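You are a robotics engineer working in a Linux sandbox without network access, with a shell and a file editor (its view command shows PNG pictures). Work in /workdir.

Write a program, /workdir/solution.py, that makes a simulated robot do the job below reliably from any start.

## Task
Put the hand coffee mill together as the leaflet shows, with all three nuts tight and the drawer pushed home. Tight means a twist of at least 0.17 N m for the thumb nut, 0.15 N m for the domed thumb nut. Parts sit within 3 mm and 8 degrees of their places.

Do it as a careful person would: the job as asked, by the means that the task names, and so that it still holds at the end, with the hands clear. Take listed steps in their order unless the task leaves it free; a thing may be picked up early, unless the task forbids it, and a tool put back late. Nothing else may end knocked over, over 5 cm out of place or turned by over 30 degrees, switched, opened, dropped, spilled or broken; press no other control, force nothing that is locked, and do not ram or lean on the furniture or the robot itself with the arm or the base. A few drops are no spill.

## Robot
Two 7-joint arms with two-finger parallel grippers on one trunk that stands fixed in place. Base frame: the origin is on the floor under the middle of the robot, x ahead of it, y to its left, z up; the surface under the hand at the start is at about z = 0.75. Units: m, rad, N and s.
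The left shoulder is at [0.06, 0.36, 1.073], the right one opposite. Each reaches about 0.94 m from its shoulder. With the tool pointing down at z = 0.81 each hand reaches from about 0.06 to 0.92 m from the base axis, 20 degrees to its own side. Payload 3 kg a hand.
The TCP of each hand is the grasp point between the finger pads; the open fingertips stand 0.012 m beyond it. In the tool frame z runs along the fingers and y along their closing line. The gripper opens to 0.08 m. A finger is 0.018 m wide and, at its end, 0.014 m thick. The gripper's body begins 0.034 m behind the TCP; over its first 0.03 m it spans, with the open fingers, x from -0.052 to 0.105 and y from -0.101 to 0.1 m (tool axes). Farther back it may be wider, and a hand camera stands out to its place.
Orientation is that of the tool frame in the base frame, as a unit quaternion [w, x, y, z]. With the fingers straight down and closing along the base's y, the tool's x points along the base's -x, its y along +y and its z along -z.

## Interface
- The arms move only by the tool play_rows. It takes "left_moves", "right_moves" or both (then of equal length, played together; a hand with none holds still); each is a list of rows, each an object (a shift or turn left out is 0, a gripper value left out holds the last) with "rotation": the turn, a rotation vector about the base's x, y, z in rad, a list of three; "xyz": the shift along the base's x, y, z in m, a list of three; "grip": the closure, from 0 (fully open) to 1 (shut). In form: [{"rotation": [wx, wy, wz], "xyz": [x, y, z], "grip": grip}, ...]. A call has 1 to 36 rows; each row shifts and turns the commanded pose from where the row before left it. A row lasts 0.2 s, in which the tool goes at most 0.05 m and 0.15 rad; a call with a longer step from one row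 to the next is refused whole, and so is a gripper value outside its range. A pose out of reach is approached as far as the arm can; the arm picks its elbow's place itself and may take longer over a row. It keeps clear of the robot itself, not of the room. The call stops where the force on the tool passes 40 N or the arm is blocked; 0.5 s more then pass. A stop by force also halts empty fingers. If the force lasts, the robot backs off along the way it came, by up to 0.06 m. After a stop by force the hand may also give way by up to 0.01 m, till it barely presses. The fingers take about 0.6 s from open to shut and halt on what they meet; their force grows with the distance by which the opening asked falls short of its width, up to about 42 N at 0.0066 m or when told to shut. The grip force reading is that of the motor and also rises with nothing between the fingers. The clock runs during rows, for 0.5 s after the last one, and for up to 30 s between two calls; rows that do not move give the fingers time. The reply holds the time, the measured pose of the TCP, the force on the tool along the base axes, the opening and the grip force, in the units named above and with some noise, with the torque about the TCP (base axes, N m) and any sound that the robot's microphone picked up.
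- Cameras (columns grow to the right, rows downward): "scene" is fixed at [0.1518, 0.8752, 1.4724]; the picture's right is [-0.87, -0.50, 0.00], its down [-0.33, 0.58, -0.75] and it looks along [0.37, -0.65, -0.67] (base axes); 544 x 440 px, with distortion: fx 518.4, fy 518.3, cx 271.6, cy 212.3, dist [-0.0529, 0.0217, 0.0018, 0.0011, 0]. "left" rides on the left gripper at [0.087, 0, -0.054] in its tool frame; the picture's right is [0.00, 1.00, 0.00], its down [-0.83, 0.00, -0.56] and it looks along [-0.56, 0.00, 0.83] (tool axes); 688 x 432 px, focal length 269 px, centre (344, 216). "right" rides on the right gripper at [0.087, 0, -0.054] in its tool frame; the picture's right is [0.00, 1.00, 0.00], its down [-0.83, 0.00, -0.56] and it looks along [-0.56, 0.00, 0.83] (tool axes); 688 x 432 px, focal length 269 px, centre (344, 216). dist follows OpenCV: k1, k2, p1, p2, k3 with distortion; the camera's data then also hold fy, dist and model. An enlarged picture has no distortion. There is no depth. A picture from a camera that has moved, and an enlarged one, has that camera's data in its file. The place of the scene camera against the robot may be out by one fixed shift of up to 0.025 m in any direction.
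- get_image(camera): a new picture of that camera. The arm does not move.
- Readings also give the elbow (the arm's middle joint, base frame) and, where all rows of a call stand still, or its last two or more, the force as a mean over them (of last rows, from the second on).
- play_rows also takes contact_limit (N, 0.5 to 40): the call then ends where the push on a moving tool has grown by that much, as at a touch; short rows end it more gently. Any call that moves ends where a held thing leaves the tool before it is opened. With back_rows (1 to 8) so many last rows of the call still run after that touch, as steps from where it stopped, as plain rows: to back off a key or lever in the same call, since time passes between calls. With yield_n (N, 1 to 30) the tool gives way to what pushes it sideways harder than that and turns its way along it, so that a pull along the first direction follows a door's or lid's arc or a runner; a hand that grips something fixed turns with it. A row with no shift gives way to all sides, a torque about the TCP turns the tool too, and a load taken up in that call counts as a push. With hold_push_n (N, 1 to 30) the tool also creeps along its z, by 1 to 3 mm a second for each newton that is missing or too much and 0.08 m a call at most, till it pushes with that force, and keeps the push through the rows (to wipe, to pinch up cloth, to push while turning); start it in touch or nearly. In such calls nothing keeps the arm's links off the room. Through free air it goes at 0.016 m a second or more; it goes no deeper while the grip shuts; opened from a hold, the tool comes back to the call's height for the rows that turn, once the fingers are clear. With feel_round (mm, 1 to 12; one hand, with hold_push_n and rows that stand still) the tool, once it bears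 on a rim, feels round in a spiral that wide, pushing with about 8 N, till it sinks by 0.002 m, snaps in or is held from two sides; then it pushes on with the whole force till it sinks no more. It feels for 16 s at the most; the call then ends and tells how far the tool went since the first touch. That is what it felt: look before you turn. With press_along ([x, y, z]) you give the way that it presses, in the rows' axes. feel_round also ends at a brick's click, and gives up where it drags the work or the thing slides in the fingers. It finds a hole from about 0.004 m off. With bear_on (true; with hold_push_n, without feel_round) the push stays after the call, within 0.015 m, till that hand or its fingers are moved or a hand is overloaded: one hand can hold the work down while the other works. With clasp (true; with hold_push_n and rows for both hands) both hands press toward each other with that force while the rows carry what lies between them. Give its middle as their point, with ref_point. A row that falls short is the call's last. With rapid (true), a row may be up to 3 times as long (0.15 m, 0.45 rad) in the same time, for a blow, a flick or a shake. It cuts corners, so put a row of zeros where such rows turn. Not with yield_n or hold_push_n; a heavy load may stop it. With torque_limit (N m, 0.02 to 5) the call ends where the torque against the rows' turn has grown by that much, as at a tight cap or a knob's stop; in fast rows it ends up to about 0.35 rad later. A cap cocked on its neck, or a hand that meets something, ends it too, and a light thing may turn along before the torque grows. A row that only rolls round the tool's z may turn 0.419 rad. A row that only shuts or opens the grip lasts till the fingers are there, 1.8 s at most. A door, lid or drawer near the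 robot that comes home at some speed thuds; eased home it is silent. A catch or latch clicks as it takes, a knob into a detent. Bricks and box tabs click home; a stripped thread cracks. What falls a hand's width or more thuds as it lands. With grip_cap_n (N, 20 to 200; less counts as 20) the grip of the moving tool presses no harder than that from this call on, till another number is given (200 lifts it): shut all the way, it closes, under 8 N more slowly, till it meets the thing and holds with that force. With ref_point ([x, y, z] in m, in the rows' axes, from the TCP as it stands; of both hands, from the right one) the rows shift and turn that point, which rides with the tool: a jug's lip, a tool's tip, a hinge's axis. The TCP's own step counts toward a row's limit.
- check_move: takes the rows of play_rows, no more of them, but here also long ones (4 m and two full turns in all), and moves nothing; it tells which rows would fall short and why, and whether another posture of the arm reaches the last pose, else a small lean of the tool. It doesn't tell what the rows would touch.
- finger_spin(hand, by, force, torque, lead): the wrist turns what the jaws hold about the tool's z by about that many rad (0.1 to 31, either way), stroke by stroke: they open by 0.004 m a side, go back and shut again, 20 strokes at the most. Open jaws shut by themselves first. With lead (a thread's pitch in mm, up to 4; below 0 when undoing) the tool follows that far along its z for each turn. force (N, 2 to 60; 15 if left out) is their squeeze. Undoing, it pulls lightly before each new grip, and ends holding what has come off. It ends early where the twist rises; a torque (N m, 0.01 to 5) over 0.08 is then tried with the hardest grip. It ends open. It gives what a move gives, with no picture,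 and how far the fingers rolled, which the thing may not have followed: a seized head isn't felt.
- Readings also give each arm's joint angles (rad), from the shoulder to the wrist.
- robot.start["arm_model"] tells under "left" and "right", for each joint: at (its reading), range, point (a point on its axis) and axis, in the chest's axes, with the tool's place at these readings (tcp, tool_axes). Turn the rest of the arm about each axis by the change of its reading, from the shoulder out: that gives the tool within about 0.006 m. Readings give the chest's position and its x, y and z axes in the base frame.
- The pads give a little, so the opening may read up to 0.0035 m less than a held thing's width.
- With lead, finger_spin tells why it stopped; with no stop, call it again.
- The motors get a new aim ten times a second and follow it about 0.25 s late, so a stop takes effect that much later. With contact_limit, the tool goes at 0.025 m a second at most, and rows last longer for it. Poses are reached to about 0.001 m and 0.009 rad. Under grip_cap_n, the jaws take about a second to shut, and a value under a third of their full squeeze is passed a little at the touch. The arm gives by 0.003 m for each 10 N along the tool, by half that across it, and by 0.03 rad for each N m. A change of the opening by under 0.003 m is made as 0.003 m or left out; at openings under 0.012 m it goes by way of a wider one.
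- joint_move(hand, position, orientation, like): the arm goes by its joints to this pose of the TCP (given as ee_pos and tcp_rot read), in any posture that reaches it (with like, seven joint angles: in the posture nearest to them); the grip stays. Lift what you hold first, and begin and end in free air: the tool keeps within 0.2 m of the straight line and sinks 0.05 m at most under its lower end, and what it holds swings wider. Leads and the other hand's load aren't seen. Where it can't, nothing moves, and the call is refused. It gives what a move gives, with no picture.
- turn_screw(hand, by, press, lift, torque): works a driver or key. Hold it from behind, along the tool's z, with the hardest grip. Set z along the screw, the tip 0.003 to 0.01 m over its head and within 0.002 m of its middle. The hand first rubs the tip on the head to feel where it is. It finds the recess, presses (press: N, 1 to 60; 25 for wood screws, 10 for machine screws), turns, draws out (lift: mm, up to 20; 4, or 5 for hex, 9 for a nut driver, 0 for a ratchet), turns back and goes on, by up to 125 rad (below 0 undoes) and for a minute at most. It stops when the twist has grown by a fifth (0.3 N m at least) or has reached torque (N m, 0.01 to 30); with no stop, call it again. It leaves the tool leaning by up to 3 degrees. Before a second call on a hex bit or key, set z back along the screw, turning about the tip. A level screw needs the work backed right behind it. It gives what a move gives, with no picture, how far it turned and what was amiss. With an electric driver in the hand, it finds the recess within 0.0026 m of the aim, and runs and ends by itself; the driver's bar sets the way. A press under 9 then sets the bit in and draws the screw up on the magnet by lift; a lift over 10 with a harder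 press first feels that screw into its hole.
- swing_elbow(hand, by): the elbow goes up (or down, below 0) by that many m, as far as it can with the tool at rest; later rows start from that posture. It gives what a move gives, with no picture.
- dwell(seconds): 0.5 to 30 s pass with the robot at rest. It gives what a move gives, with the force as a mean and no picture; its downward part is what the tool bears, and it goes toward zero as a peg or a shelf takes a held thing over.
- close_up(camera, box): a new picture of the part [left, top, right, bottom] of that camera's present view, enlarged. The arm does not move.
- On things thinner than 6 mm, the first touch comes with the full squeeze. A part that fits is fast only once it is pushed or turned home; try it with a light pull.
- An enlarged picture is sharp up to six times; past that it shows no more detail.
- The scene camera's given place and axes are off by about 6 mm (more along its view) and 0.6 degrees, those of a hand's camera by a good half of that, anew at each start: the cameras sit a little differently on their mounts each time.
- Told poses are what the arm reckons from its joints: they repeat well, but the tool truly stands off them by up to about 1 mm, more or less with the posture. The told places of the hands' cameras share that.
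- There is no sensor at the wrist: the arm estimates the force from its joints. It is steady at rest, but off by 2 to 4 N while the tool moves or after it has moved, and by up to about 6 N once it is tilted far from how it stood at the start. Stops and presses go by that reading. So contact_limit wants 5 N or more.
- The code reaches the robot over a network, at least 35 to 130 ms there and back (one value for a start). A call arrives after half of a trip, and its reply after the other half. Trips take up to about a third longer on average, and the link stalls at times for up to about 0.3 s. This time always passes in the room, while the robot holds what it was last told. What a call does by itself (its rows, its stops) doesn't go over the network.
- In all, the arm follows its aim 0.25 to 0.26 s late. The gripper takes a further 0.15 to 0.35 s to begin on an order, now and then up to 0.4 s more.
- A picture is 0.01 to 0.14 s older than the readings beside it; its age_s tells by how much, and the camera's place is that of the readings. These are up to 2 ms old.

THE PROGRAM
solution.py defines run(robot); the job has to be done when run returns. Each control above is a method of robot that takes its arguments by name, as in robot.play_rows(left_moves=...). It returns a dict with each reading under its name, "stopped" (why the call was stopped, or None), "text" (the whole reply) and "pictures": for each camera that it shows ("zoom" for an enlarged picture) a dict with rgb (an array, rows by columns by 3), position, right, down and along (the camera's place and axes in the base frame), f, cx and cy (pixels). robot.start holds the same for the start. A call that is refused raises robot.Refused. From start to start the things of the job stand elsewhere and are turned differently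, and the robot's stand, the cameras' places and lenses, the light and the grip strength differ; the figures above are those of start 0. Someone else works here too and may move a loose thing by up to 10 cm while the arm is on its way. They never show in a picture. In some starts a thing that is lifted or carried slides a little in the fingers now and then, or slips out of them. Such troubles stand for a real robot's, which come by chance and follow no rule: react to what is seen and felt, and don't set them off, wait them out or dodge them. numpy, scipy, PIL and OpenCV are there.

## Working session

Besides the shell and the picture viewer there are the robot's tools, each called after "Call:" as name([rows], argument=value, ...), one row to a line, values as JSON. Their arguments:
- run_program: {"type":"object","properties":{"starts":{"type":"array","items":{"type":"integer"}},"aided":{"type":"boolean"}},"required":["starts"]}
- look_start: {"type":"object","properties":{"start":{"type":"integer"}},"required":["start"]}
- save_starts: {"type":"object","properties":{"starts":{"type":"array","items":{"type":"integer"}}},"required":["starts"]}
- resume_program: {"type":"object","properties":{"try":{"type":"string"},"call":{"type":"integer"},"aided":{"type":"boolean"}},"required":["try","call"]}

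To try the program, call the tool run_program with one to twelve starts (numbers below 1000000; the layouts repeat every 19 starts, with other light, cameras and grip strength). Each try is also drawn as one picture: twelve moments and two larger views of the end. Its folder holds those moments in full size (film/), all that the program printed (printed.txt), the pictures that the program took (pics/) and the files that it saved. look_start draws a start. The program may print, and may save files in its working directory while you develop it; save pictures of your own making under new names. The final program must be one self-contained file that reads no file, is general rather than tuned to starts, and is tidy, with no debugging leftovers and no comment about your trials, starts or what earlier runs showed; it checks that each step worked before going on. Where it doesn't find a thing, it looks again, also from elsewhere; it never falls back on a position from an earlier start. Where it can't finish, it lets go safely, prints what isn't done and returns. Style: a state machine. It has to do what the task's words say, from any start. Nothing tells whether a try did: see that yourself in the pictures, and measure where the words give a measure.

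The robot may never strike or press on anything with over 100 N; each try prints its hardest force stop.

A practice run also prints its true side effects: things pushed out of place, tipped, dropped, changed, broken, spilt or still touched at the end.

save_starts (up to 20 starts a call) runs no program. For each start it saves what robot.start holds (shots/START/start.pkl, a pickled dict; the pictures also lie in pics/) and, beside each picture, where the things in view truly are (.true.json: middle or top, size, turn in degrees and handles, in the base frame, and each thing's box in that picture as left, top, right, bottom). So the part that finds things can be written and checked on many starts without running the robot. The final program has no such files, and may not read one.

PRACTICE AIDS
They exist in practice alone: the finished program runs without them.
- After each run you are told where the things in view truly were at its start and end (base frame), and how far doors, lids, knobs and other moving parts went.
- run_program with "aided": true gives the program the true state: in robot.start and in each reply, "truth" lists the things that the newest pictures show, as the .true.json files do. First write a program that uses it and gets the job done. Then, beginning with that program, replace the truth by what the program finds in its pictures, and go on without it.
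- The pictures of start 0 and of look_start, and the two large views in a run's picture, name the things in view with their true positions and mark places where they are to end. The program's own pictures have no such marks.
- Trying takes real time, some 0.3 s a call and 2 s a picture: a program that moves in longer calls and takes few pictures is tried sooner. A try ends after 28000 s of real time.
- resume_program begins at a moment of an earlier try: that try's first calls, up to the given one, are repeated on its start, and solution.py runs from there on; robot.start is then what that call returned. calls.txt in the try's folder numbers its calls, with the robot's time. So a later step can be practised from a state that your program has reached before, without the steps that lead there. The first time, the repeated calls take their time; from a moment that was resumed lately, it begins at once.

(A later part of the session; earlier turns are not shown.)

```bash
cd /workdir && cat dev/h_job.py
```

```text
# --------------------------------------------------------------------------- the job

STEP_UP = 8                 # how much too high the drawer is brought before the case, mm
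# The stages of its far end from there: how far before, beside and over its entry, mm, and how far askew, rad.
ONTO_PLINTH = ((94, -3, STEP_UP, 0.1), (78, -3, STEP_UP, 0.1), (78, -3, 0, 0.1))
CORNER_FIRST = ((69, -3, 0, 0.1), (69, 2, 0, 0.1), (62, 1.5, 0, 0.04), (54, 0, 0, 0))
# How far past home each push on the drawer aims, and how near to home it has then to be seen, mm. A push that aims
# past home ends at the drawer's stop, so each leaves less to be asked of the picture.
PUSHES = ((1, 1), (3, 2.5), (6, 3))
HOME = 1.5 * MM             # how near to its seat a nut has to be seen
SETBACKS_A_STEP, MOVES_A_STEP = 14, 24      # after so many, a step is given up
TIME_ALLOWED = 5000         # s


class State(Enum):
    SURVEY = auto()         # find the parts and the obstacles
    PLAN = auto()           # choose what to do next
    FIND = auto()           # look for a part whose place is not known
    MEASURE = auto()        # see how the spindle's square is turned
    GRASP = auto()
    CARRY = auto()
    SEAT = auto()           # put the held part into its place on the mill
    CHECK = auto()          # see that it sits there
    SET_DOWN = auto()       # put the held part on the table
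    SHOVE = auto()          # push a part that no hand can take into another place or pose
    TIGHTEN = auto()
    PUSH = auto()           # push the drawer home
    RECOVER = auto()        # get free after a setback
    LEAVE = auto()          # take the hands clear and tell what is not done
    END = auto()


class Job:
    """The state machine. Each state is a method that returns the next one, or raises a setback."""

    def __init__(self, robot):
        self.crew = Crew(robot)
        self.bench = self.crew.bench
        self.step = self.bench.case         # the first part of the leaflet that is not done
        self.move = None
        self.ways_out = {}                  # for a hand in a tight place, the pose that frees it
        self.setbacks, self.moves = Counter(), Counter()
        self.surveyed = self.measured = False

    def run(self):
        state = State.SURVEY
        while state is not State.END:
            try:
                state = getattr(self, state.name.lower())()
            except Exception as trouble:
                state = self.take_note(trouble)

    def take_note(self, trouble):
        """Books a setback; after every few, the whole table is looked over afresh."""
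        print(f"{self.step.name}: {trouble}")
        self.setbacks[self.step] += 1
        if self.setbacks[self.step] % 4 == 0:
            self.surveyed = False
        if isinstance(trouble, Dropped):
            self.lose_hold()
        return State.RECOVER if self.setbacks[self.step] < SETBACKS_A_STEP + 4 else State.LEAVE

    def lose_hold(self):
        hold, self.crew.hold = self.crew.hold, None
        if hold:
            frame = hold.arm.tool @ inverse(hold.grip)
            hold.part.frame, hold.part.known = shifted(frame, Z * (TABLE - lowest(hold.part.shape, frame))), False

    def come_out(self):
        while self.ways_out:
            arm, tool = self.ways_out.popitem()
            arm.go(tool)

    # ---- choosing and finding

    def survey(self):
        self.crew.survey()
        self.surveyed = True
        return State.PLAN

    def missing(self):
        """A part that has to be found before going on."""
        return next((part for part in self.bench.parts
                     if not part.known and (part is self.step or part.frame is not None)), None)

    def plan(self):
        """Takes up the first part of the leaflet that is not done; the case is done once there is room round it."""
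        bench = self.bench
        if all(part.done for part in bench.parts):
            return State.LEAVE
        part = self.step = next(part for part in bench.parts if not part.done)
        bench.caution, clock = 1, max(arm.reading["t"] for arm in bench.arms)
        if self.setbacks[part] >= SETBACKS_A_STEP or self.moves[part] >= MOVES_A_STEP or clock > TIME_ALLOWED:
            return State.LEAVE
        if not self.surveyed:
            return State.SURVEY
        if self.missing():
            return State.FIND
        if part.mounted:
            return State.PUSH if part is bench.drawer else State.TIGHTEN
        if part is bench.crank and not self.measured:
            return State.MEASURE
        self.moves[part] += 1
        if part is bench.case:
            will_do = self.moves[part] > 8 or bench.roomy(part.frame, 1 / self.moves[part])
            self.move = None if will_do else bench.relocation()
            part.done = self.move is None
            return State.PLAN if part.done else State.GRASP
        self.move = bench.safest(lambda: bench.moves(part))
        return State.GRASP if self.move else State.SHOVE

    def find(self):
        """Looks for the missing part: where it was, round about there, and then all over the table."""
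        crew, part = self.crew, self.missing()
        if part is self.bench.case:
            views = [view for view, in crew.tour(STEPS[:1])]
            crew.spot_case(views)
            crew.measure_case(views)
            return State.PLAN
        if part.frame is None or not (part is self.step and crew.search_entry(part)
                                      or crew.examine(part, part.frame) or crew.search_near(part)):
            if not crew.search_table(part, self.setbacks[self.step]):
                part.frame = None
                raise Setback(f"the {part.name} is nowhere to be seen")
        if part is self.step:
            self.bench.admit(part)
        return State.PLAN

    def measure(self):
        """The crank fits the square in four ways only, and has to leave one side free for the hand that stops it."""
        crew, bench, arm = self.crew, self.bench, self.bench.left
        bench.kept_side = next((side for _, side, _, _ in bench.brakes(bench.built(bench.crank))), math.nan)
        crew.call_in(arm)
        square = carry(bench.spindle.frame, Z * SQUARE * MM)
        for tool in islice(bench.viewpoints(arm, square, 0.01, heading_of(arm.tool), (0,)), 0, None, 3):
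            with suppress(NoWay):
                crew.travel(arm, tool)
                crew.sight_case(arm)
                self.measured = crew.sight_square(arm)
            if self.measured:
                return State.PLAN
        raise Setback("the spindle's square is not to be seen")

    # ---- taking and placing

    def grasp(self):
        """Measures the part from just over it, takes it if it still lies as planned, and sees how it is held."""
        crew, hold = self.crew, self.move.hold
        arm, part, before = hold.arm, hold.part, hold.part.frame
        crew.call_in(arm)
        if self.move.fitting and part is self.bench.drawer:
            crew.face_case(arm, heading_of(self.move.goal @ hold.grip))     # the held drawer hides the case
        part.spoilt += (part.frame @ hold.grip,)
        crew.travel(arm, shifted(part.frame @ hold.grip, Z * HOVER), min(hold.width + TO_TAKE, SPAN))
        lying = lowest(part.shape, part.frame) < TABLE + 3 * MM and tilt_of(part.frame) < 0.1
        part.known = crew.sight(arm, part, LYING if lying else ANYHOW)
        if not part.known or apart(part.frame, before) > 5 * MM or angle_between(part.frame, before) > 0.2:
            part.spoilt = part.spoilt[:-1]
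            return State.PLAN
        tool = part.frame @ hold.grip
        self.ways_out[arm] = shifted(tool, Z * HOVER)
        arm.go(shifted(tool, Z * 18 * MM))
        if arm.feel(tool) > 2 * MM:
            raise Setback(f"the fingers met something on the way down to the {part.name}")
        arm.settle(tool)
        arm.grip(0)
        if not hold.width - 4 * MM < arm.opening < hold.width + 2 * MM:
            arm.grip(min(hold.width + TO_TAKE, SPAN))
            part.known = False
            raise Setback(f"the fingers did not close on the {part.name} as they should")
        crew.hold, part.spoilt = hold._replace(grip=inverse(part.frame) @ arm.tool), ()
        self.ways_out.clear()
        if part is self.bench.drawer:
            arm.shift(self.bench.way_free())
        arm.shift(Z * (8 * MM if part is self.bench.case else RISE))
        lifted = arm.tool @ inverse(crew.hold.grip)
        self.check_hold()
        sagged = np.linalg.norm(turn_between(part.frame, lifted) * (1, 1, 0)) > 0.1
        if lying and self.move.fitting and (sagged or apart(crew.hold.grip, hold.grip) > 4 * MM):
            raise Setback(f"the {part.name} has begun to slide in the fingers")
        return State.CARRY

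    def check_hold(self):
        if not self.crew.gauge():
            raise Setback(f"the {self.crew.hold.part.name} does not sit in the fingers as it should")

    def bring(self, tool):
        """Takes the load to a tool pose, round the mill rather than over it."""
        hold = self.crew.hold
        for beside in islice(self.bench.detours(hold, tool), 1):
            with suppress(NoWay):
                self.crew.travel(hold.arm, beside)
        self.crew.travel(hold.arm, tool)

    def carry(self):
        """Brings the held part before its place on the mill, or over a place on the table."""
        hold, goal = self.crew.hold, self.move.goal
        if not self.move.fitting:
            self.bring(shifted(goal @ hold.grip, Z * 14 * MM))
            return State.SET_DOWN
        if apart(hold.grip, self.move.hold.grip) > 2 * MM or not np.allclose(hold.grip, self.move.hold.grip, atol=0.08):
            goal = self.bench.landing(hold, self.bench.cloud(hold.part), {})[1]
        if goal is None:
            raise Setback(f"the {hold.part.name} has turned in the fingers")
        gate = shifted(goal @ hold.grip, self.bench.way(hold.part) * hold.part.gates[0] * MM)
        self.bring(shifted(gate, Z * STEP_UP * MM) if hold.part is self.bench.drawer else gate)
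        return State.SEAT

    def aim(self, gate):
        """The tool pose that puts the held part at its entry, from fresh measures of both."""
        crew, bench = self.crew, self.bench
        arm, part = crew.hold.arm, crew.hold.part
        self.check_hold()
        crew.sight_case(arm)
        over_spindle = part.entry[2, 3] + gate * part.way[2] > 0.13
        if over_spindle:
            crew.sight_square(arm)
        entry = bench.nearest_entry(part)
        if angle_between(part.frame, entry) > 0.85:
            raise Setback(f"the {part.name} has turned in the fingers")
        if over_spindle:
            entry[:2, 3] = bench.spindle.frame[:2, 3]
        return entry @ crew.hold.grip

    def advance(self, gate, end):
        """Takes the held part from one distance before its entry to a lesser one, or else back; tells which."""
        arm, part = self.crew.hold.arm, self.crew.hold.part
        tool, way = self.aim(gate), self.bench.way(part)
        if apart(arm.tool, shifted(tool, way * gate)) > 3 * MM:
            arm.go(shifted(tool, way * gate))
            tool = self.aim(gate)
        arm.settle(shifted(tool, way * gate))
        goal, allowed = shifted(tool, way * end), 2 * MM if end > 0 else part.slack - end
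        if arm.feel(goal) < allowed or arm.wriggle(goal, -way) < allowed:
            return True
        arm.go(shifted(tool, way * gate))
        return False

    def slide_in(self):
        """Sets the drawer's far end on the plinth, which gives it its height, works it into the opening corner
        first, and slides it in as far as the hand has room; tells whether it went."""
        def poised(back, aside, up, skew):
            skewed = pivoted(tool, carry(entry, DRAWER_END), Z * skew)
            return shifted(skewed, entry[:3, :3] @ (aside, -back, up) * MM)

        self.check_hold()
        arm, drawer, grip, width = self.crew.hold
        entry, way, cloud = self.bench.nearest_entry(drawer), self.bench.way(drawer), self.bench.cloud(drawer)
        tool = pivoted(entry, entry[:3, 3], entry[:3, 0] * -0.015) @ grip
        for stage in ONTO_PLINTH:
            arm.settle(poised(*stage))
        for stage in CORNER_FIRST:
            arm.feel(poised(*stage))
        spare = min(room(shifted(tool, Z * rise), width + TO_LET_GO, cloud, 1) for rise in (0, CLEAR))
        goal = shifted(tool, -way * np.clip(spare - 5 * MM, 0, 10 * MM))
        short = arm.feel(goal)
        if short > 3 * MM:
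            short = arm.wriggle(goal, -way)
            short = arm.feel(shifted(arm.tool, -way * short))
        return short < 12 * MM

    def seat(self):
        """Leads the held part into the mill, aiming anew at each gate, and lets go of it."""
        crew, bench = self.crew, self.bench
        arm, part = crew.hold.arm, crew.hold.part
        way, stops = bench.way(part), np.array([*part.gates, -1]) * MM
        self.ways_out[arm], self.measured = arm.tool, False
        if not (self.slide_in() if part is bench.drawer else
                all(any(self.advance(*stage) for _ in range(3)) for stage in pairwise(stops))):
            raise Setback(f"the {part.name} will not go in")
        part.frame, part.mounted = bench.on_way(part, arm.tool @ inverse(crew.hold.grip)), True
        width, crew.hold = crew.hold.width, None
        self.ways_out.clear()
        arm.grip(width + TO_LET_GO)
        arm.shift(Z * CLEAR)
        arm.shift(way * max(part.gates[0] * MM - CLEAR, 10 * MM))
        return State.CHECK

    def check(self):
        """Goes on only if the part that was let go is seen in its place."""
        hold, part = self.move.hold, self.step
        self.crew.sight_case(hold.arm)
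        part.known = self.crew.sight(hold.arm, part, SEATED, swung(part.frame, hold.grip, SAGS))
        if not self.bench.admit(part):
            raise Setback(f"the {part.name} does not sit in its place")
        return State.PLAN

    def set_down(self):
        """Lowers the held part till it touches the table, lets go of it and sees how it lies."""
        crew, seen = self.crew, self.crew.gauge()
        arm, part, grip, width = crew.hold
        if seen and angle_between(part.frame, self.move.goal) < 0.25:
            arm.settle(shifted(self.move.goal @ grip, Z * 10 * MM))
        foot = min(lowest(part.shape, arm.tool @ inverse(grip)) + 1 * MM, underside(arm.tool))
        arm.feel(shifted(arm.tool, Z * (TABLE - foot)))
        self.lose_hold()
        arm.grip(min(width + TO_LET_GO, SPAN))
        arm.shift(Z * HOVER)
        if tilt_of(part.frame) < 0.3:
            part.frame = upright(part.frame)
            part.known = crew.sight(arm, part, LYING)
        return State.PLAN

    def shove(self):
        """Pushes the part, or the mill beside it; the part has then to be found again."""
        crew, bench, part = self.crew, self.bench, self.step
        shove = bench.safest(lambda: bench.shoves(part))
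        part.known, part.spoilt = False, ()
        if shove:
            arm, pushed, start, end = shove
            crew.call_in(arm)
            crew.travel(arm, shifted(start, Z * HOVER), 0)
            self.ways_out[arm] = arm.tool
            if arm.feel(start) < 2 * MM:
                arm.feel(end, FIRM if pushed is bench.case else TOUCH)
                bench.note(pushed, shifted(pushed.frame, (arm.tool - start)[:3, 3] * (1, 1, 0)))
                pushed.known = False
        raise Setback("no hand could take it as it lay")

    # ---- screwing and pushing

    def over_nut(self, nut, heading):
        """The tool pose that grips a nut on its thread, and how far the nut has yet to go down."""
        crew, bench = self.crew, self.bench
        crew.sight_case(bench.left)
        home = bench.home(nut)[:3, 3]
        nut.frame = pose((*home[:2], nut.frame[2, 3]))
        if not crew.sight(bench.left, nut, ON_AXIS):
            nut.mounted = nut.known = False
            raise Setback(f"the {nut.name} is not on its thread")
        return bench.screw_tool(nut, nut.frame[:3, 3], heading), nut.frame[2, 3] - home[2]

    def run_down(self, nut, heading, sweep):
        """Screws a nut on till it has come home and the fingers slip on it, then tries whether it is tight."""
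        arm = self.bench.left
        tool, gap = self.over_nut(nut, heading)
        arm.go(shifted(tool, Z * 14 * MM))
        if arm.feel(tool) > 2 * MM:
            raise Setback(f"the fingers met something on the way down to the {nut.name}")
        stroke, gaps = arm.stroke_rows(sweep, nut.pinches[0].width * MM, SCREW_OPENING), [gap]
        while len(gaps) < 9 or gaps[-9] - gaps[-1] > 1 * MM:
            arm.settle(tool)
            arm.play(stroke * (36 // len(stroke)))
            tool, gap = self.over_nut(nut, heading)
            gaps.append(gap)
            if max(gaps[-3:]) < HOME:
                arm.settle(tool)
                tight = arm.withstands(nut.twist * (1.05 if max(gaps[-5:]) < HOME else 1.2))
                arm.go(tool)
                if tight:
                    return
        raise Setback(f"the {nut.name} does not go home")

    def stop_crank(self):
        """Puts the right hand in the way of the crank's knob; returns that side and the window left for the nut."""
        crew, bench = self.crew, self.bench
        crew.park(bench.left)
        for bench.caution, least in product(CAUTIONS, (FAIR_SWEEP, LEAST_SWEEP)):
            for stop, side, heading, sweep in bench.brakes(bench.cloud(bench.dome, bench.crank), least):
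                if abs(wrap(side - yaw_of(bench.crank.frame))) > KNOB_ROOM:
                    with suppress(NoWay):
                        crew.travel(bench.right, stop @ pose(-Z * STAND_OFF), 0)
                        self.ways_out[bench.right] = bench.right.tool
                        bench.right.go(stop)
                        return side, heading, sweep
        raise Setback("there is no room to stop the crank")

    def turn_crank(self, heading, sweep):
        """Turns the crank, by its tight nut, to the side where the leaflet shows it."""
        bench, arm = self.bench, self.bench.left
        for _ in range(12):
            self.crew.sight_crank(arm)
            ahead = wrap(yaw_of(bench.crank.frame) - yaw_of(bench.case.frame) - 3.06) + 3.06
            if ahead < 0.06:
                return
            angle = min(ahead, sweep)
            arm.settle(self.over_nut(bench.dome, heading)[0])
            arm.play(arm.stroke_rows(angle, bench.dome.pinches[0].width * MM, SCREW_OPENING))
            bench.crank.frame = bench.crank.frame @ pose(yaw=-angle)

    def tighten(self):
        """Screws a nut tight. The spindle would turn with the domed nut, so the right hand stops the crank."""
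        crew, bench, nut = self.crew, self.bench, self.step
        left, right = bench.arms
        if nut is bench.dome:
            side, heading, sweep = self.stop_crank()
        else:
            heading, sweep = bench.safest(lambda: [bench.window(nut, bench.cloud(nut), LEAST_SWEEP)]) or (None, None)
            if sweep is None:
                raise Setback("there is no room to turn it")
            crew.call_in(left)
        crew.travel(left, shifted(bench.screw_tool(nut, nut.frame[:3, 3], heading), Z * HOVER), SCREW_OPENING)
        self.ways_out[left] = left.tool
        self.run_down(nut, heading, sweep)
        nut.done = True
        if nut is bench.dome:
            bench.crank.frame = pose(bench.crank.frame[:3, 3], yaw=side + 0.3)
            right.go(self.ways_out.pop(right))
            self.turn_crank(heading, sweep)
        self.come_out()
        return State.PLAN

    def face_drawer(self, arm, grip):
        """Looks at the drawer from before it; returns whether it was seen, and the way from its knob's home to its
        knob. The grip is the pose of the fingers at that home, in the case's axes."""
        crew, bench, drawer = self.crew, self.bench, self.bench.drawer
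        way = bench.way(drawer)
        crew.travel(arm, shifted(bench.case.frame @ grip, way * (drawer.rest_of_way * MM + RUN_UP) + Z * OUTLOOK), 0)
        crew.sight_case(arm)
        places = [shifted(bench.home(drawer), way * out) for out in np.arange(0, 0.11, 0.012)]
        far = [*places[:5], *map(bench.hanging, places[4:])]
        seen = crew.sight(arm, drawer, (0.003, 0.003, 0.002, 0.02, 0.02, 0.02), [bench.hanging(drawer.frame)], far)
        return seen, carry(drawer.frame, DRAWER_KNOB) - carry(bench.home(drawer), DRAWER_KNOB)

    def lift_drawer(self, arm, touch):
        """Takes the hanging drawer by its knob, which the fingers would touch at a pose, and slides it in level."""
        bench, drawer = self.bench, self.bench.drawer
        way = bench.way(drawer)
        self.ways_out[arm] = shifted(touch, way * RUN_UP + Z * HOVER)
        arm.follow(between(arm.tool, shifted(touch, way * RUN_UP), stride=0.02), KNOB_OPENING)
        arm.feel(shifted(touch, -way * 16 * MM))
        arm.grip(0)
        grip, entry = inverse(drawer.frame) @ arm.tool, bench.case.frame @ drawer.entry
        arm.feel(pose(bench.on_way(drawer, drawer.frame)[:3, 3], entry[:3, :3]) @ grip, FIRM)
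        arm.feel(shifted(entry, -way * 12 * MM) @ grip)
        drawer.frame = arm.tool @ inverse(grip)
        arm.grip(KNOB_OPENING)
        self.come_out()

    def push(self):
        """Pushes the drawer by its knob till it has met its stop and is seen to be home."""
        bench, drawer = self.bench, self.bench.drawer
        arm, tool = bench.safest(lambda: [bench.pusher(bench.cloud(drawer))]) or (None, None)
        if arm is None:
            raise Setback("there is no room to push it")
        self.crew.call_in(arm)
        grip = inverse(bench.case.frame) @ tool
        seen, off = self.face_drawer(arm, grip)
        for beyond, allowed in PUSHES:
            if seen and off[2] < -5 * MM:
                self.lift_drawer(arm, shifted(bench.case.frame @ grip, off))
                seen, off = self.face_drawer(arm, grip)
            if not seen:
                break
            tool, way = bench.case.frame @ grip, bench.way(drawer)
            arm.go(shifted(tool, off + way * (max(drawer.rest_of_way * MM - off @ way, 0) + RUN_UP)))
            self.ways_out[arm] = arm.tool
            out = arm.feel(shifted(tool, -way * beyond * MM), 12) - beyond * MM
            drawer.frame = shifted(bench.home(drawer), way * max(out, 0))
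            self.come_out()
            seen, off = self.face_drawer(arm, grip)
            if seen and out < 6 * MM and off @ way < allowed * MM:
                drawer.done = True
                return State.PLAN
        drawer.known = drawer.mounted = seen
        raise Setback("the drawer does not go home")

    # ---- getting free

    def recover(self):
        """Backs out of any tight place, and has a part that is still held put down."""
        crew, bench = self.crew, self.bench
        if crew.hold and crew.hold.arm.opening < 0.4 * crew.hold.width:
            self.lose_hold()
        self.come_out()
        if crew.hold is None:
            return State.PLAN
        doubt = 0 if crew.gauge() else np.ptp(crew.hold.part.shape.bounds, axis=0).max()     # how far it may hang down
        hold = crew.hold
        cloud = np.vstack([bench.cloud(hold.part), bench.case.cloud[:0 if hold.part is bench.case else None]])
        here = hold.part.middle(hold.arm.tool @ inverse(hold.grip))
        spots = [here[:2], *bench.free_spots(here, cloud)]
        for goal, _ in bench.set_downs(hold, spots, cloud, heading_of(hold.arm.tool)):
            self.move = Move(hold, shifted(goal, Z * doubt), False)
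            return State.CARRY
        self.move = Move(hold, hold.arm.tool @ inverse(hold.grip), False)
        return State.SET_DOWN

    def leave(self):
        """Puts down what is held, parks both arms and prints what is not done."""
        hold, self.crew.hold = self.crew.hold, None
        for arm in self.bench.arms:
            with suppress(Exception):
                if hold and hold.arm is arm:
                    arm.feel(at_height(arm.tool, TABLE + 15 * MM))
                    arm.grip(min(arm.opening + TO_TAKE, SPAN))
                self.crew.park(arm)
        undone = [part.name for part in self.bench.parts if not part.done]
        print(f"Not done: {', '.join(undone)}." if undone else "The mill is put together.")
        return State.END


def run(robot):
    Job(robot).run()
```

```bash
cd /workdir && cat runs/062_start213/printed.txt | head -40; cat runs/062_start210/printed.txt | head -40; cat runs/062_start196/printed.txt | head -40; cat dev/lg.sh; wc -l runs/062_start213/log.txt
```

```text
case: the part slipped out of the fingers
spindle: the part slipped out of the fingers
spindle: the fingers did not close on the spindle as they should
spindle: the fingers did not close on the spindle as they should
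spindle: the fingers did not close on the spindle as they should
The mill is put together.
second thumb nut: the part slipped out of the fingers
second thumb nut: the part slipped out of the fingers
second thumb nut: the part slipped out of the fingers
crank: the fingers did not close on the crank as they should
crank: the fingers did not close on the crank as they should
drawer: the part slipped out of the fingers
The mill is put together.
ring burr: the ring burr will not go in
drawer: the part slipped out of the fingers
The mill is put together.
#!/bin/sh
# lg.sh dir from to
sed -e 's/ q \[.*//' -e 's/stopped in row.*as much as was asked.*/touch/' -e 's/; the commanded pose.*//' -e 's/ (the readings.*//' -e 's/np.float64//g' -e 's/  */ /g' runs/$1/log.txt | awk -v a=$2 -v b=$3 '$1>=a && $1<=b' | grep -v "call play_rows.*touch" | cut -c1-${4:-150}
415 runs/062_start213/log.txt
```

```bash
cd /workdir && cat dev/g_crew.py
```

```text
# --------------------------------------------------------------------------- getting about and looking

# Where the left camera looks down on the table from: its place, and the hand's heading and lean.
STATIONS = [*(((0.5, y, 1.2), 0, 0.46) for y in (0.55, 0.27, 0)),
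            *(((0.75, y, 1.2), 0.9 * y - 3.1, 0.6) for y in (0, 0.28, 0.56))]
STEPS = (0 * X, -0.07 * X, 0.07 * Y)       # from a station to the places near it that give depth to its view
PERCHES = LID + np.array([-LID, 1, 1, 1, 14, 27, 40])       # the heights at which a fallen part may lie there, mm
TABLE_TOP = np.array([[0.2, -0.3], [1.0, 0.85]])

# How far a pose may be out along and about the base's axes, by what is known of it.
LYING = (0.005, 0.005, 0.001, 0.003, 0.003, 0.08)
ANYHOW = (0.003, 0.003, 0.003, 0.04, 0.04, 0.04)
ROUGHLY = (0.006, 0.006, 0.003, 0.12, 0.12, 0.2)
SEATED = (0.001, 0.001, 0.002, 0.03, 0.03, 0.04)
ON_AXIS = (0.0004, 0.0004, 0.003, 0.01, 0.01, 0.04)
MOUNT = (0.004, 0.004, 0.004, 0.006, 0.006, 0.006)
SAGS = (0.12, 0.27)             # the angles by which a part may well have given way in the fingers
SLIDES = (0.007, 0.014, 0.02)   # and how far it may have slid down in them
BESIDE = [5 * MM * level(angle) for angle in (0.4, 2.5, 4.6)]
DISTINCT, EVIDENT = 0.24, 15 * MM       # see distinctness and evidence
# The share of its edges by which a part is worth a closer look, counts as found, and as found beyond doubt.
FAINT, SEEN, PLAIN = 0.33, 0.45, 0.62
BETTER = 0.08                   # how much more of them a less likely pose has to show


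class NoWay(Setback):
    """An arm cannot get to where it was to go."""


def upright(frame):
    return pose((*frame[:2, 3], TABLE), yaw=yaw_of(frame))


def distinctness(shape, views, frame):
    """How much better the views bear out a shape at a frame than just beside it; one view alone counts for less."""
    beside = [support(laid([shape], views, shifted(frame, step))) for step in BESIDE]
    showing = sum(view.shows(carry(frame, shape.points[::9])).mean() > 0.3 for view in views)
    return (support(laid([shape], views, frame)) - np.mean(beside)) * min(showing / 2, 1)


def evidence(shape, views, frame):
    """The length of the edges that the views show of a shape at a frame, over what they show just beside it.
    What a mere straight line would bear out does not count."""
    here, *beside = (crosswise(laid([shape], views, shifted(frame, step))) for step in (0 * X, *BESIDE))
    return (here - np.mean(beside)) * shape.spacing


def best_turn(shape, views, frame, most):
    """The frame turned about its z, by no more than so much, if the views plainly favour that; else the frame."""
    turns = [frame @ pose(yaw=angle) for angle in np.linspace(-most, most, 145)]
    scores = [(matches(laid([shape], views, one), 0.3 * MM) - 0.3).sum() for one in turns]
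    return turns[np.argmax(scores)] if max(scores) > max(*scores[69:76], 0) + 10 else frame


def swung(frame, grip, angles):
    """A part's frame, swung either way by these angles about the line between the pads that grip it."""
    tool = frame @ grip
    return [pivoted(frame, carry(tool, Z * 7 * MM), tool[:3, 1] * angle * side) for angle in angles for side in (1, -1)]


def unlike(part, findings, most):
    """The frames of so many of the first findings, but for those in which a part lies as in an earlier one."""
    frames = []
    for _, frame in findings:
        steps = (inverse(one) @ frame for one in frames)
        if len(frames) < most and not any(np.linalg.norm(step[:3, 3]) < 8 * MM and tilt_of(step) < 0.3 and
                                          abs(wrap(yaw_of(step), 2 * math.pi / part.symmetry)) < 0.3 for step in steps):
            frames.append(frame)
    return frames


def tint_factor(part, views, frame, white):
    """How well the colour at a frame suits a part, from 0 to 1, in the view where it does so best. In the shade of
    the case a colour may look much deeper."""
    if part.tint is None:
        return 1
    tints = [tint for tint in (view.tint(part.shape, frame, white) for view in views) if tint is not None]
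    misfits = (np.linalg.norm(tint - depth * np.array(part.tint)) for tint in tints for depth in (1, 1.5, 2, 2.5))
    return math.exp(-(min(misfits, default=math.inf) / 0.45) ** 4)


class Crew:
    """The two arms at the bench: how they get about, and how they find and measure the parts."""

    def __init__(self, robot):
        self.bench = Bench(Arm(robot, "left"), Arm(robot, "right"))
        self.hold = None
        self.first_views, self.first_seen = [], []      # the views of the first survey, and the parts that it found
        self.opening, self.square, self.ears = opening_shape(), square_shape(), ears_shape()

    # ---- getting about

    def travel(self, arm, goal, opening=None):
        """Takes an arm over everything to a goal: as it is, or with the hand righted, or after a change of posture."""
        hold = self.hold if self.hold and self.hold.arm is arm else None
        other, width = self.bench.other(arm), max(arm.opening, opening or 0)
        cloud = np.vstack([self.bench.cloud(hold and hold.part), other.cloud(other.tool, other.joints, other.opening)])
        for anew, righted in product((False, True), repeat=2):
            if anew and not righted and arm.solve(arm.aloft(goal)) is not None:
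                arm.follow(self.bench.path(arm, arm.course(arm.aloft(arm.tool), 0), width, cloud, hold))
                arm.change_posture(arm.aloft(goal))
            way = self.bench.route(arm, goal, righted, width, cloud, hold)
            if way is None:
                continue
            trail = [arm.tool, *way]
            try:
                arm.follow(way, opening)
            except Blocked:
                self.bench.cruise = min(max(self.bench.cruise, arm.tool[2, 3]) + 0.05, TABLE + 0.35)
                raise
            arm.raise_elbow()
            short = apart(arm.tool, goal)
            if short < 8 * MM:
                return
            arm.retrace(trail)
            if short < 0.06:
                break
        raise NoWay(f"the {arm.side} arm finds no way")

    def park(self, arm):
        """Takes an arm aside. Where both work at the mill, the left one is the upper and has to leave first."""
        if apart(arm.tool, arm.parking) > 0.02:
            if arm is self.bench.right:
                self.park(self.bench.left)
            self.travel(arm, arm.parking)

    def call_in(self, arm):
        """Makes an arm ready for close work."""
        self.park(self.bench.other(arm))
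        if not arm.calibrated:
            self.calibrate(arm, self.circle_case(arm), [self.bench.case.frame])

    # ---- pictures

    def screened(self, view):
        return view.put_behind([(part.shape, part.frame) for part in self.bench.seen()])

    def look(self, arm, part=None, margin=9 * MM):
        """A view from where the hand is, enlarged round a part if one is given."""
        if self.hold:
            self.hold.part.frame = self.hold.arm.tool @ inverse(self.hold.grip)
        return self.screened(arm.look(part and part.corners(margin)))

    def look_from(self, arm, tools, part=None, margin=15 * MM):
        """A view from the first of these tool poses that the arm gets to; None if there is none."""
        for tool in islice(tools, 3):
            with suppress(NoWay, Refused):
                self.travel(arm, tool, SPAN)
                return self.look(arm, part, margin)
        return None

    def tour(self, steps):
        """For each station, the views from these steps beside it."""
        arm, groups = self.bench.left, []
        self.park(self.bench.right)
        for place, heading, lean in STATIONS:
            tool = stance((0, 0, 0), heading, lean)
            tool = shifted(tool, place - (tool @ CAMERA)[:3, 3])
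            groups.append([self.look_from(arm, [shifted(tool, step)]) for step in steps])
        return [group for group in groups if all(group)]

    # ---- the case

    def circle_case(self, arm):
        """Close views of the case from each side that the arm can reach."""
        case, views = self.bench.case, []
        bearing = arm.bearing(case.frame[:3, 3])
        asides = sorted(wrap(yaw_of(case.frame) - bearing + k * math.pi / 2 - 0.7 * arm.handed) for k in range(4))
        for aside in asides[::int(arm.handed)]:
            heading = bearing + aside + 0.7 * arm.handed
            tools = self.bench.viewpoints(arm, carry(case.frame, Z * 0.07), 0.11, heading, (-0.3, 0, 0.3))
            views.append(self.look_from(arm, tools, case))
        return [view for view in views if view]

    def calibrate(self, arm, views, guesses):
        """Works out together how a camera sits on its hand and where the case stands, near one of some guesses."""
        case = self.bench.case

        def fit(guess, reach):
            def place(numbers):
                frame, mount = nudged(guess, numbers[:6]), nudged(arm.mount, numbers[6:])
                return [(view, case.shape, inverse(view.told @ mount) @ frame) for view in views]

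            numbers, met = adjust(place, np.zeros(12), (0.01, 0.01, 0.0005, 0.001, 0.001, 0.05, *MOUNT), reach)
            return met, nudged(guess, numbers[:6]), nudged(arm.mount, numbers[6:])

        fits = [fit(upright(guess), reach * MM) for guess in guesses for reach in (6, 12, 24) if len(views) > 1]
        met, frame, mount = max(fits, key=lambda entry: entry[0], default=(0, None, None))
        if met < SEEN:
            case.known = False
            raise Setback("the case is not to be seen")
        arm.mount, arm.calibrated = mount, True
        self.bench.note(case, frame)
        for view in views:
            view.camera = view.told @ mount

    def orient_case(self, views):
        """Of the bare case's four sides, finds the one with the drawer's opening. A side that is seen to be shut
        counts against itself; one that is seen at a slant tells nothing, as the grain passes for edges there."""
        def openness(frame):
            eyes = (unit(carry(inverse(frame), view.camera[:3, 3]) - OPENING) for view in views)
            facing = [view for view, eye in zip(views, eyes) if eye[1] < -0.4]
            return sum((matches(laid([self.opening], [view], frame)) - SEEN).sum() for view in facing)

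        case = self.bench.case
        if self.bench.spindle.mounted:
            return
        frames = [case.frame @ pose(yaw=k * math.pi / 2) for k in range(4)]
        tops = [support(laid([case.shape], views, frame)) for frame in frames[:2]]
        self.bench.note(case, max(frames[int(np.argmax(tops))::2], key=openness))

    def face_case(self, arm, heading):
        """Measures the case with the hand turned about as it will be for its work there."""
        target = carry(self.bench.case.frame, Z * 0.07)
        if self.look_from(arm, self.bench.viewpoints(arm, target, 0.11, heading, (-0.3, 0))):
            self.sight_case(arm)

    def sight_case(self, arm):
        """Measures the case afresh from where the hand is."""
        case, shapes = self.bench.case, [self.bench.case.shape, self.opening]
        view = self.look(arm, case)
        guess = shifted(upright(case.frame), Z * np.clip(case.frame[2, 3] - TABLE, -1.5 * MM, 1.5 * MM))
        for reach in (3 * MM, 12 * MM):
            frame, met = locate(shapes, [view], guess, LYING, reach)
            if met > SEEN:
                self.bench.place_case(frame)
                return
        case.known = False
        raise Setback("the case is not where it was seen")

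    def sight_square(self, arm):
        """Measures where the spindle's upper end stands and, if its square is in plain sight, how that is turned;
        tells whether it is."""
        spindle = self.bench.spindle
        guess = pose(carry(self.bench.case.frame @ spindle.entry, Z * SQUARE * MM), yaw=yaw_of(spindle.frame))
        view = self.screened(arm.look(guess[:3, 3] + 0.018 * np.vstack([np.eye(3), -np.eye(3)])))
        view.screens = [screen for screen in view.screens if screen[0] is not spindle.shape]
        fits = [locate([self.square], [view], guess @ pose(yaw=yaw), (0.002, 0.002, 0.0003, 0, 0, 0.3), 4 * MM)
                for yaw in np.radians((0, 22, 45, 67))]
        frame, met = max(fits, key=lambda fit: fit[1])
        plain = met > PLAIN and view.shows(carry(frame, list(product(*self.square.boxes[0].T)))).mean() > 0.7
        if met > SEEN:
            spindle.frame = pose(frame[:3, 3] - Z * SQUARE * MM, yaw=yaw_of(frame if plain else guess))
        return plain

    # ---- the other parts

    def fit(self, part, views, guess, leeway, reach):
        """Locates a part. The lugs alone show how the ring burr is turned, so they are looked for all round."""
        frame, met = locate([part.shape], views, guess, leeway, reach)
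        turned = best_turn(self.ears, views, frame, math.pi / 2) if part is self.bench.ring else frame
        if turned is frame:
            return frame, met
        return max((frame, met), locate([part.shape], views, turned, leeway, reach), key=lambda fit: fit[1])

    def match(self, part, view, guesses, leeway, reaches, least=SEEN):
        """Gives a part the pose that a view bears out near some guesses, the likeliest first; tells if there is one."""
        best = least
        for reach, guess in product(reaches, guesses):
            frame, met = self.fit(part, [view], guess, np.array(leeway) * reach / reaches[0], reach)
            if met > best:
                part.frame, best = frame, met + BETTER
            if best > PLAIN + BETTER / 2:
                break
        return best > least

    def sight(self, arm, part, leeway, near=(), far=()):
        """Measures a part afresh from where the hand is; it may have come to one of some near or far frames."""
        if self.match(part, self.look(arm, part), [part.frame, *near], leeway, (4 * MM, 10 * MM)):
            return True
        return (bool(far) and self.match(part, self.look(arm), far, ROUGHLY, (8 * MM,), (SEEN + PLAIN) / 2)
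                and self.match(part, self.screened(arm.look(part.corners())), [part.frame], leeway, (4 * MM,)))

    def sight_crank(self, arm):
        """Measures how the mounted crank is turned, if enough of it is in sight."""
        crank = self.bench.crank
        view = self.look(arm, crank, 25 * MM)
        frame, met = locate([crank.shape], [view], best_turn(crank.shape, [view], crank.frame, 0.5),
                            (0.0005, 0.0005, 0.001, 0.01, 0.01, 0.05), 4 * MM)
        if met > SEEN:
            crank.frame = frame

    def gauge(self):
        """Measures how the held part sits between the fingers, and tells whether it could."""
        arm, part, grip, _ = self.hold
        frame = arm.tool @ inverse(grip)
        near = [*(shifted(frame, -Z * slide) for slide in SLIDES), *swung(frame, grip, SAGS)]
        seen = self.sight(arm, part, ANYHOW, near, swung(frame, grip, np.arange(0.5, 1.9, 0.25)))
        self.hold = self.hold._replace(grip=inverse(part.frame) @ arm.tool)
        return seen

    def fits_in(self, part):
        """A test for whether a part can lie at a frame: on the table top, and neither in nor under anything else."""
        def test(frame):
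            solid = carry(frame, part.shape.cloud[::len(part.shape.cloud) // 300 + 1])
            taller = self.bench.fixed[self.bench.fixed[:, 2] > solid[:, 2].max() + 0.06]
            return ((taken.query(solid[solid[:, 2] > solid[:, 2].min() + 6 * MM])[0] < 3 * MM).mean() < 0.25
                    and (np.linalg.norm((taller - part.middle(frame))[:, :2], axis=1) > 8 * MM).all()
                    and part.middle(frame)[0] > NEAR_EDGE and solid[:, 2].min() > floor)

        floor = TABLE - (4 if self.bench.left.calibrated else 20) * MM
        taken = cKDTree(np.vstack([np.zeros((1, 3)), *(one.cloud for one in self.bench.seen() if one is not part)]))
        return test

    def perches(self, places):
        """For each of many places, one of the heights over the table at which a fallen part may lie there."""
        on_lid = np.abs(carry(inverse(self.bench.case.frame), np.pad(places, ((0, 0), (0, 1))))[:, :2]).max(1) < 0.078
        return on_lid * np.resize(PERCHES, len(places)) * MM

    def shortlist(self, part, views, found, leeway, most):
        """The better of some poses found in views from afar, fitted and rated anew, the likeliest first."""
        def rated(score, frame):
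            return score * tint_factor(part, views, frame, self.bench.left.white), frame

        free = self.fits_in(part)
        frames = unlike(part, ranked(rated(*entry) for entry in found if free(entry[1])), most)
        fits = filter(free, (locate([part.shape], views, frame, leeway, 6 * MM)[0] for frame in frames))
        return ranked(rated(distinctness(part.shape, views, frame), frame) for frame in fits)

    def spot(self, part, views, most=8, rests=None, area=TABLE_TOP):
        """Where views from afar may show a part on the table, upright or else in some ways of lying."""
        views = [self.screened(view) for view in views]
        found = [entry for rest in rests or part.rests[:1] for entry in scan(views, rest, area)]
        return self.shortlist(part, views, found, LYING, most)

    def make_out(self, part, views, guesses, reach):
        """The pose within reach of some guesses that views bear out best, and how well; the part may lie in any way."""
        def likely(frame):
            return free(frame) and tint_factor(part, views, frame, self.bench.left.white) > 0.3

        def merit(frame):
            rise = lowest(part.shape, frame) - TABLE
            doubt = 0.25 + 0.05 * (tilt_of(frame) > 0.1) + 0.2 * (4 * MM < rise < 30 * MM) + (not likely(frame))
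            return (matches(laid([part.shape], views, frame)) - doubt).sum()

        def best_of(frames):
            fits = (self.fit(part, views, frame, ROUGHLY, 8 * MM) for frame in frames)
            frame, met = max(fits, key=lambda fit: merit(fit[0]))
            return frame, met * likely(frame)

        free, sieve = self.fits_in(part), Sieve(part.shape, views, self.perches)
        frame, _ = best_of([*guesses, *unlike(part, sieve.sift(part.middle(guesses[0]), reach + 0.02, 100000), 8)])
        foot = (*part.middle(frame)[:2], lowest(part.shape, frame))
        round_ones = (shifted(rest.frame, foot) for rest in part.rests if len(rest.yaws) == 1)
        return best_of([frame, *round_ones, *unlike(part, sieve.sift(part.middle(frame), 6 * MM, 30000), 6)])

    def stands(self, part, frame):
        """An arm that can look closely at a part at a frame, and its viewpoints on two sides of it."""
        target, radius = part.middle(frame), np.ptp(part.shape.bounds, axis=0).max() / 2
        for arm in self.bench.arms:
            headings = arm.bearing(target) + np.array([0.7, -0.9]) * -arm.handed
            sides = [list(islice(self.bench.viewpoints(arm, target, radius, one, (0, 0.3)), 3)) for one in headings]
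            if all(sides):
                return arm, sides
        return None

    def examine(self, part, *guesses):
        """Looks whether a part lies near some guesses, first round about and then closely, and takes note of it
        if so; None if no arm can look there."""
        for margin, least in ((70 * MM, FAINT), (15 * MM, SEEN)):
            arm, sides = self.stands(part, guesses[0]) or (None, None)
            if arm is None:
                return None
            self.call_in(arm)
            last, part.frame = part.frame, guesses[0]
            views = [view for view in (self.look_from(arm, tools, part, margin) for tools in sides) if view]
            frame, met = self.make_out(part, views, guesses, margin) if views else (None, 0)
            part.frame, guesses = last, [frame]
            if met < least or evidence(part.shape, views, frame) < EVIDENT:
                return False
        self.bench.note(part, frame)
        return True

    def confirm(self, part, spots):
        """Examines the likeliest spots till one holds the part; those that were in vain before count for less.
        A distinct one that no arm can look at from two sides is taken on trust."""
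        def near(frame, place):
            return np.linalg.norm((part.middle(frame) - place)[:2]) < 15 * MM

        def promise(spot):
            return spot[0] * 0.6 ** sum(near(spot[1], place) for place in part.in_vain)

        spots, looks = sorted((spot for spot in spots if spot[0] > DISTINCT / 2), key=promise, reverse=True), 0
        while spots and looks < 3 and not part.known:
            place = part.middle(spots[0][1])
            there = self.examine(part, *(frame for _, frame in spots if near(frame, place)))
            if there is None and promise(spots[0]) > DISTINCT:
                self.bench.note(part, spots[0][1])
            looks += there is not None
            spots = [spot for spot in spots if not near(spot[1], place)]
            part.in_vain = () if part.known else (*part.in_vain, place)
        return part.known

    def search(self, part, views, area):
        """Looks for a part in these views, lying in any way on the table or on the mill."""
        spots = self.spot(part, views, 14, part.rests, area)
        round_mill = Sieve(part.shape, views, self.perches).sift(self.bench.case.middle(), 0.16, 300000)
        return self.confirm(part, spots + self.shortlist(part, views, round_mill, ROUGHLY, 12))

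    def search_table(self, part, attempt):
        """Looks for a part from all stations; if it has left its first place, only at what has changed since."""
        views = [view for view, in self.tour([STEPS[attempt % len(STEPS)]])]
        for view in views if part in self.first_seen else ():
            view.earlier = min(self.first_views, key=lambda one: apart(one.told, view.told))
            view.earlier.camera = view.earlier.told @ self.bench.left.mount
        return self.search(part, views, TABLE_TOP)

    def search_near(self, part):
        """Looks for a part round the place where it was last."""
        arm, last = self.bench.left, np.array([*part.middle()[:2], TABLE])
        self.call_in(arm)
        views = self.circle_case(arm) if np.linalg.norm(last - self.bench.case.frame[:3, 3]) < 0.16 else []
        if views:
            self.sight_case(arm)
        for aside, lean in ((0.6, 0.45), (-2.4, 0.6)):
            tool = stance((0, 0, 0), arm.bearing(last) + aside, lean)
            tools = (shifted(tool, last + Z * 0.36 - back * level(arm.bearing(last)) - (tool @ CAMERA)[:3, 3])
                     for back in np.arange(0, 0.3, 0.04))
            reached = (one for one in tools if self.bench.ease(arm, [one], SPAN, self.bench.cloud()))
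            views.append(self.look_from(arm, reached))
        return self.search(part, [view for view in views if view], last[:2] + [[-0.216], [0.216]])

    def search_entry(self, part):
        """Looks for a part on its way into the mill, if that is where it was last."""
        entry, way = self.bench.nearest_entry(part), self.bench.way(part)
        off = (part.frame - entry)[:3, 3] * (1, 1, 0)
        return (np.linalg.norm(np.cross(off, way)) < 0.025 and np.linalg.norm(off) < 0.07
                and self.examine(part, *(shifted(entry, way * (off @ way + step * MM)) for step in (0, 10, -10, 20))))

    def spot_case(self, far):
        """Finds the case in views from the stations."""
        arm, case = self.bench.left, self.bench.case
        mill = [part for part in self.bench.parts if part.mounted]
        for part in (case, *mill):
            part.known = False
        groups = [far] if arm.calibrated else [far[:len(far) // 2], far[len(far) // 2:]]    # alike in their errors
        spots = ranked(spot for group in groups for spot in self.spot(case, group, 5))
        for part in mill:
            part.known = True
        if not arm.calibrated:
            self.calibrate(arm, far, [frame for _, frame in spots[:4]])
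        elif spots and spots[0][0] > DISTINCT / 2:
            frame, yaw = spots[0][1], yaw_of(case.frame)
            self.bench.note(case, pose(frame[:3, 3], yaw=yaw + wrap(yaw_of(frame) - yaw, math.pi / 2)))
        self.orient_case(far)

    def measure_case(self, far):
        """Measures the case, and the left camera with it, in views from the stations and in close ones."""
        views = [*map(self.screened, far), *self.circle_case(self.bench.left)]
        self.calibrate(self.bench.left, views, [self.bench.case.frame])
        self.orient_case(views)

    def find_bottles(self, views):
        """Their smooth sides show poorly in a relief, so they are looked for by their shape."""
        bottle = Part("bottle", bottle_shape(), 4, None, [])
        for score, frame in self.spot(bottle, views, 14):
            foot = carry(frame, bottle.shape.cloud[::9] * (1, 1, 0))
            if score > DISTINCT / 2 and all(covered(foot, one.cloud, 3 * MM).mean() < 0.1 for one in self.bench.seen()):
                self.bench.bottles.append(replace(bottle, shape=bottle_shape(), frame=frame, known=True))

    def survey(self):
        """Finds the parts, the largest first, and the relief of everything else on the table."""
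        def reliefs():
            for view in (view for group in groups for view in group):
                view.camera = view.told @ bench.left.mount
            return np.vstack([relief(group) for group in groups])

        bench = self.bench
        if not self.first_views:
            bench.left.mount, bench.left.calibrated = np.eye(4), False
        groups = self.tour(STEPS)
        firsts = [group[0] for group in groups]
        self.spot_case(firsts)
        bench.raise_skyline(reliefs())
        self.measure_case(firsts)
        points = reliefs()
        bench.bottles.clear()
        bench.raise_skyline(points)
        wanted = [part for part in (bench.drawer, bench.hopper, bench.crank, bench.ring, bench.spindle, bench.collar,
                                    *bench.nuts, bench.dome) if not part.known]
        for part in wanted:
            spots = self.spot(part, firsts)
            if spots and spots[0][0] > DISTINCT:
                bench.note(part, spots[0][1])
        self.find_bottles(firsts)
        bench.raise_skyline(points)
        for part in wanted:
            if not part.known:
                self.confirm(part, self.spot(part, firsts))
        bench.raise_skyline(points)
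        if not self.first_views:
            self.first_views, self.first_seen = sum(groups, []), bench.seen()
```

```bash
cd /workdir && grep -n "did not close\|slipped" runs/062_start213/log.txt | cut -c1-160; grep -n "did not close\|slipped" runs/062_start210/log.txt | cut -c1-160;  grep -n "will not go" runs/062_start196/log.txt | cut -c1-160
```

```text
28: 131.1 c58    travel: the part slipped out of the fingers from [734.8 266.5 845.1] y-123.4 t179.7 h0.99 [0.52, 0.74, -0.44, 1.66, 0.41, 0.83, 0.88] to [626.5
29: 131.1 c58   SETBACK the part slipped out of the fingers
61: 225.6 c108    travel: the part slipped out of the fingers from [626.7 599.5 858.2] y45.0 t179.8 h-2.36 [-0.01, 0.53, -0.41, 1.96, 0.31, 0.71, -2.96] to [667
62: 225.6 c108   SETBACK the part slipped out of the fingers
75: 265.8 c125   SETBACK the fingers did not close on the spindle as they should
88: 304.4 c143   SETBACK the fingers did not close on the spindle as they should
101: 344.1 c161   SETBACK the fingers did not close on the spindle as they should
150: 450.2 c273    travel: the part slipped out of the fingers from [575.3 430.7 787.4] y45.2 t179.6 h-2.35 [-0.46, 0.48, 0.28, 2.29, -0.32, 0.41, -2.26] to [74
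151: 450.2 c273   SETBACK the part slipped out of the fingers
183: 550.0 c317    travel: the part slipped out of the fingers from [476.1 397.3 785.6] y32.4 t179.5 h-2.58 [-0.29, 0.3, 0.16, 2.64, -0.19, 0.22, -2.53] to [746
184: 550.0 c317   SETBACK the part slipped out of the fingers
197: 585.4 c334   SETBACK the part slipped out of the fingers
299: 936.5 c516   SETBACK the fingers did not close on the crank as they should
314: 998.8 c538   SETBACK the fingers did not close on the crank as they should
436:1435.3 c763    travel: the part slipped out of the fingers from [558.7 88.1 805.4] y3.0 t154.4 h-3.09 [0.09, 0.7, 0.39, 1.8, -0.04, 1.07, -2.62] to [492.4 2
437:1435.3 c763   SETBACK the part slipped out of the fingers
87: 226.6 c141   SETBACK the ring burr will not go in
```

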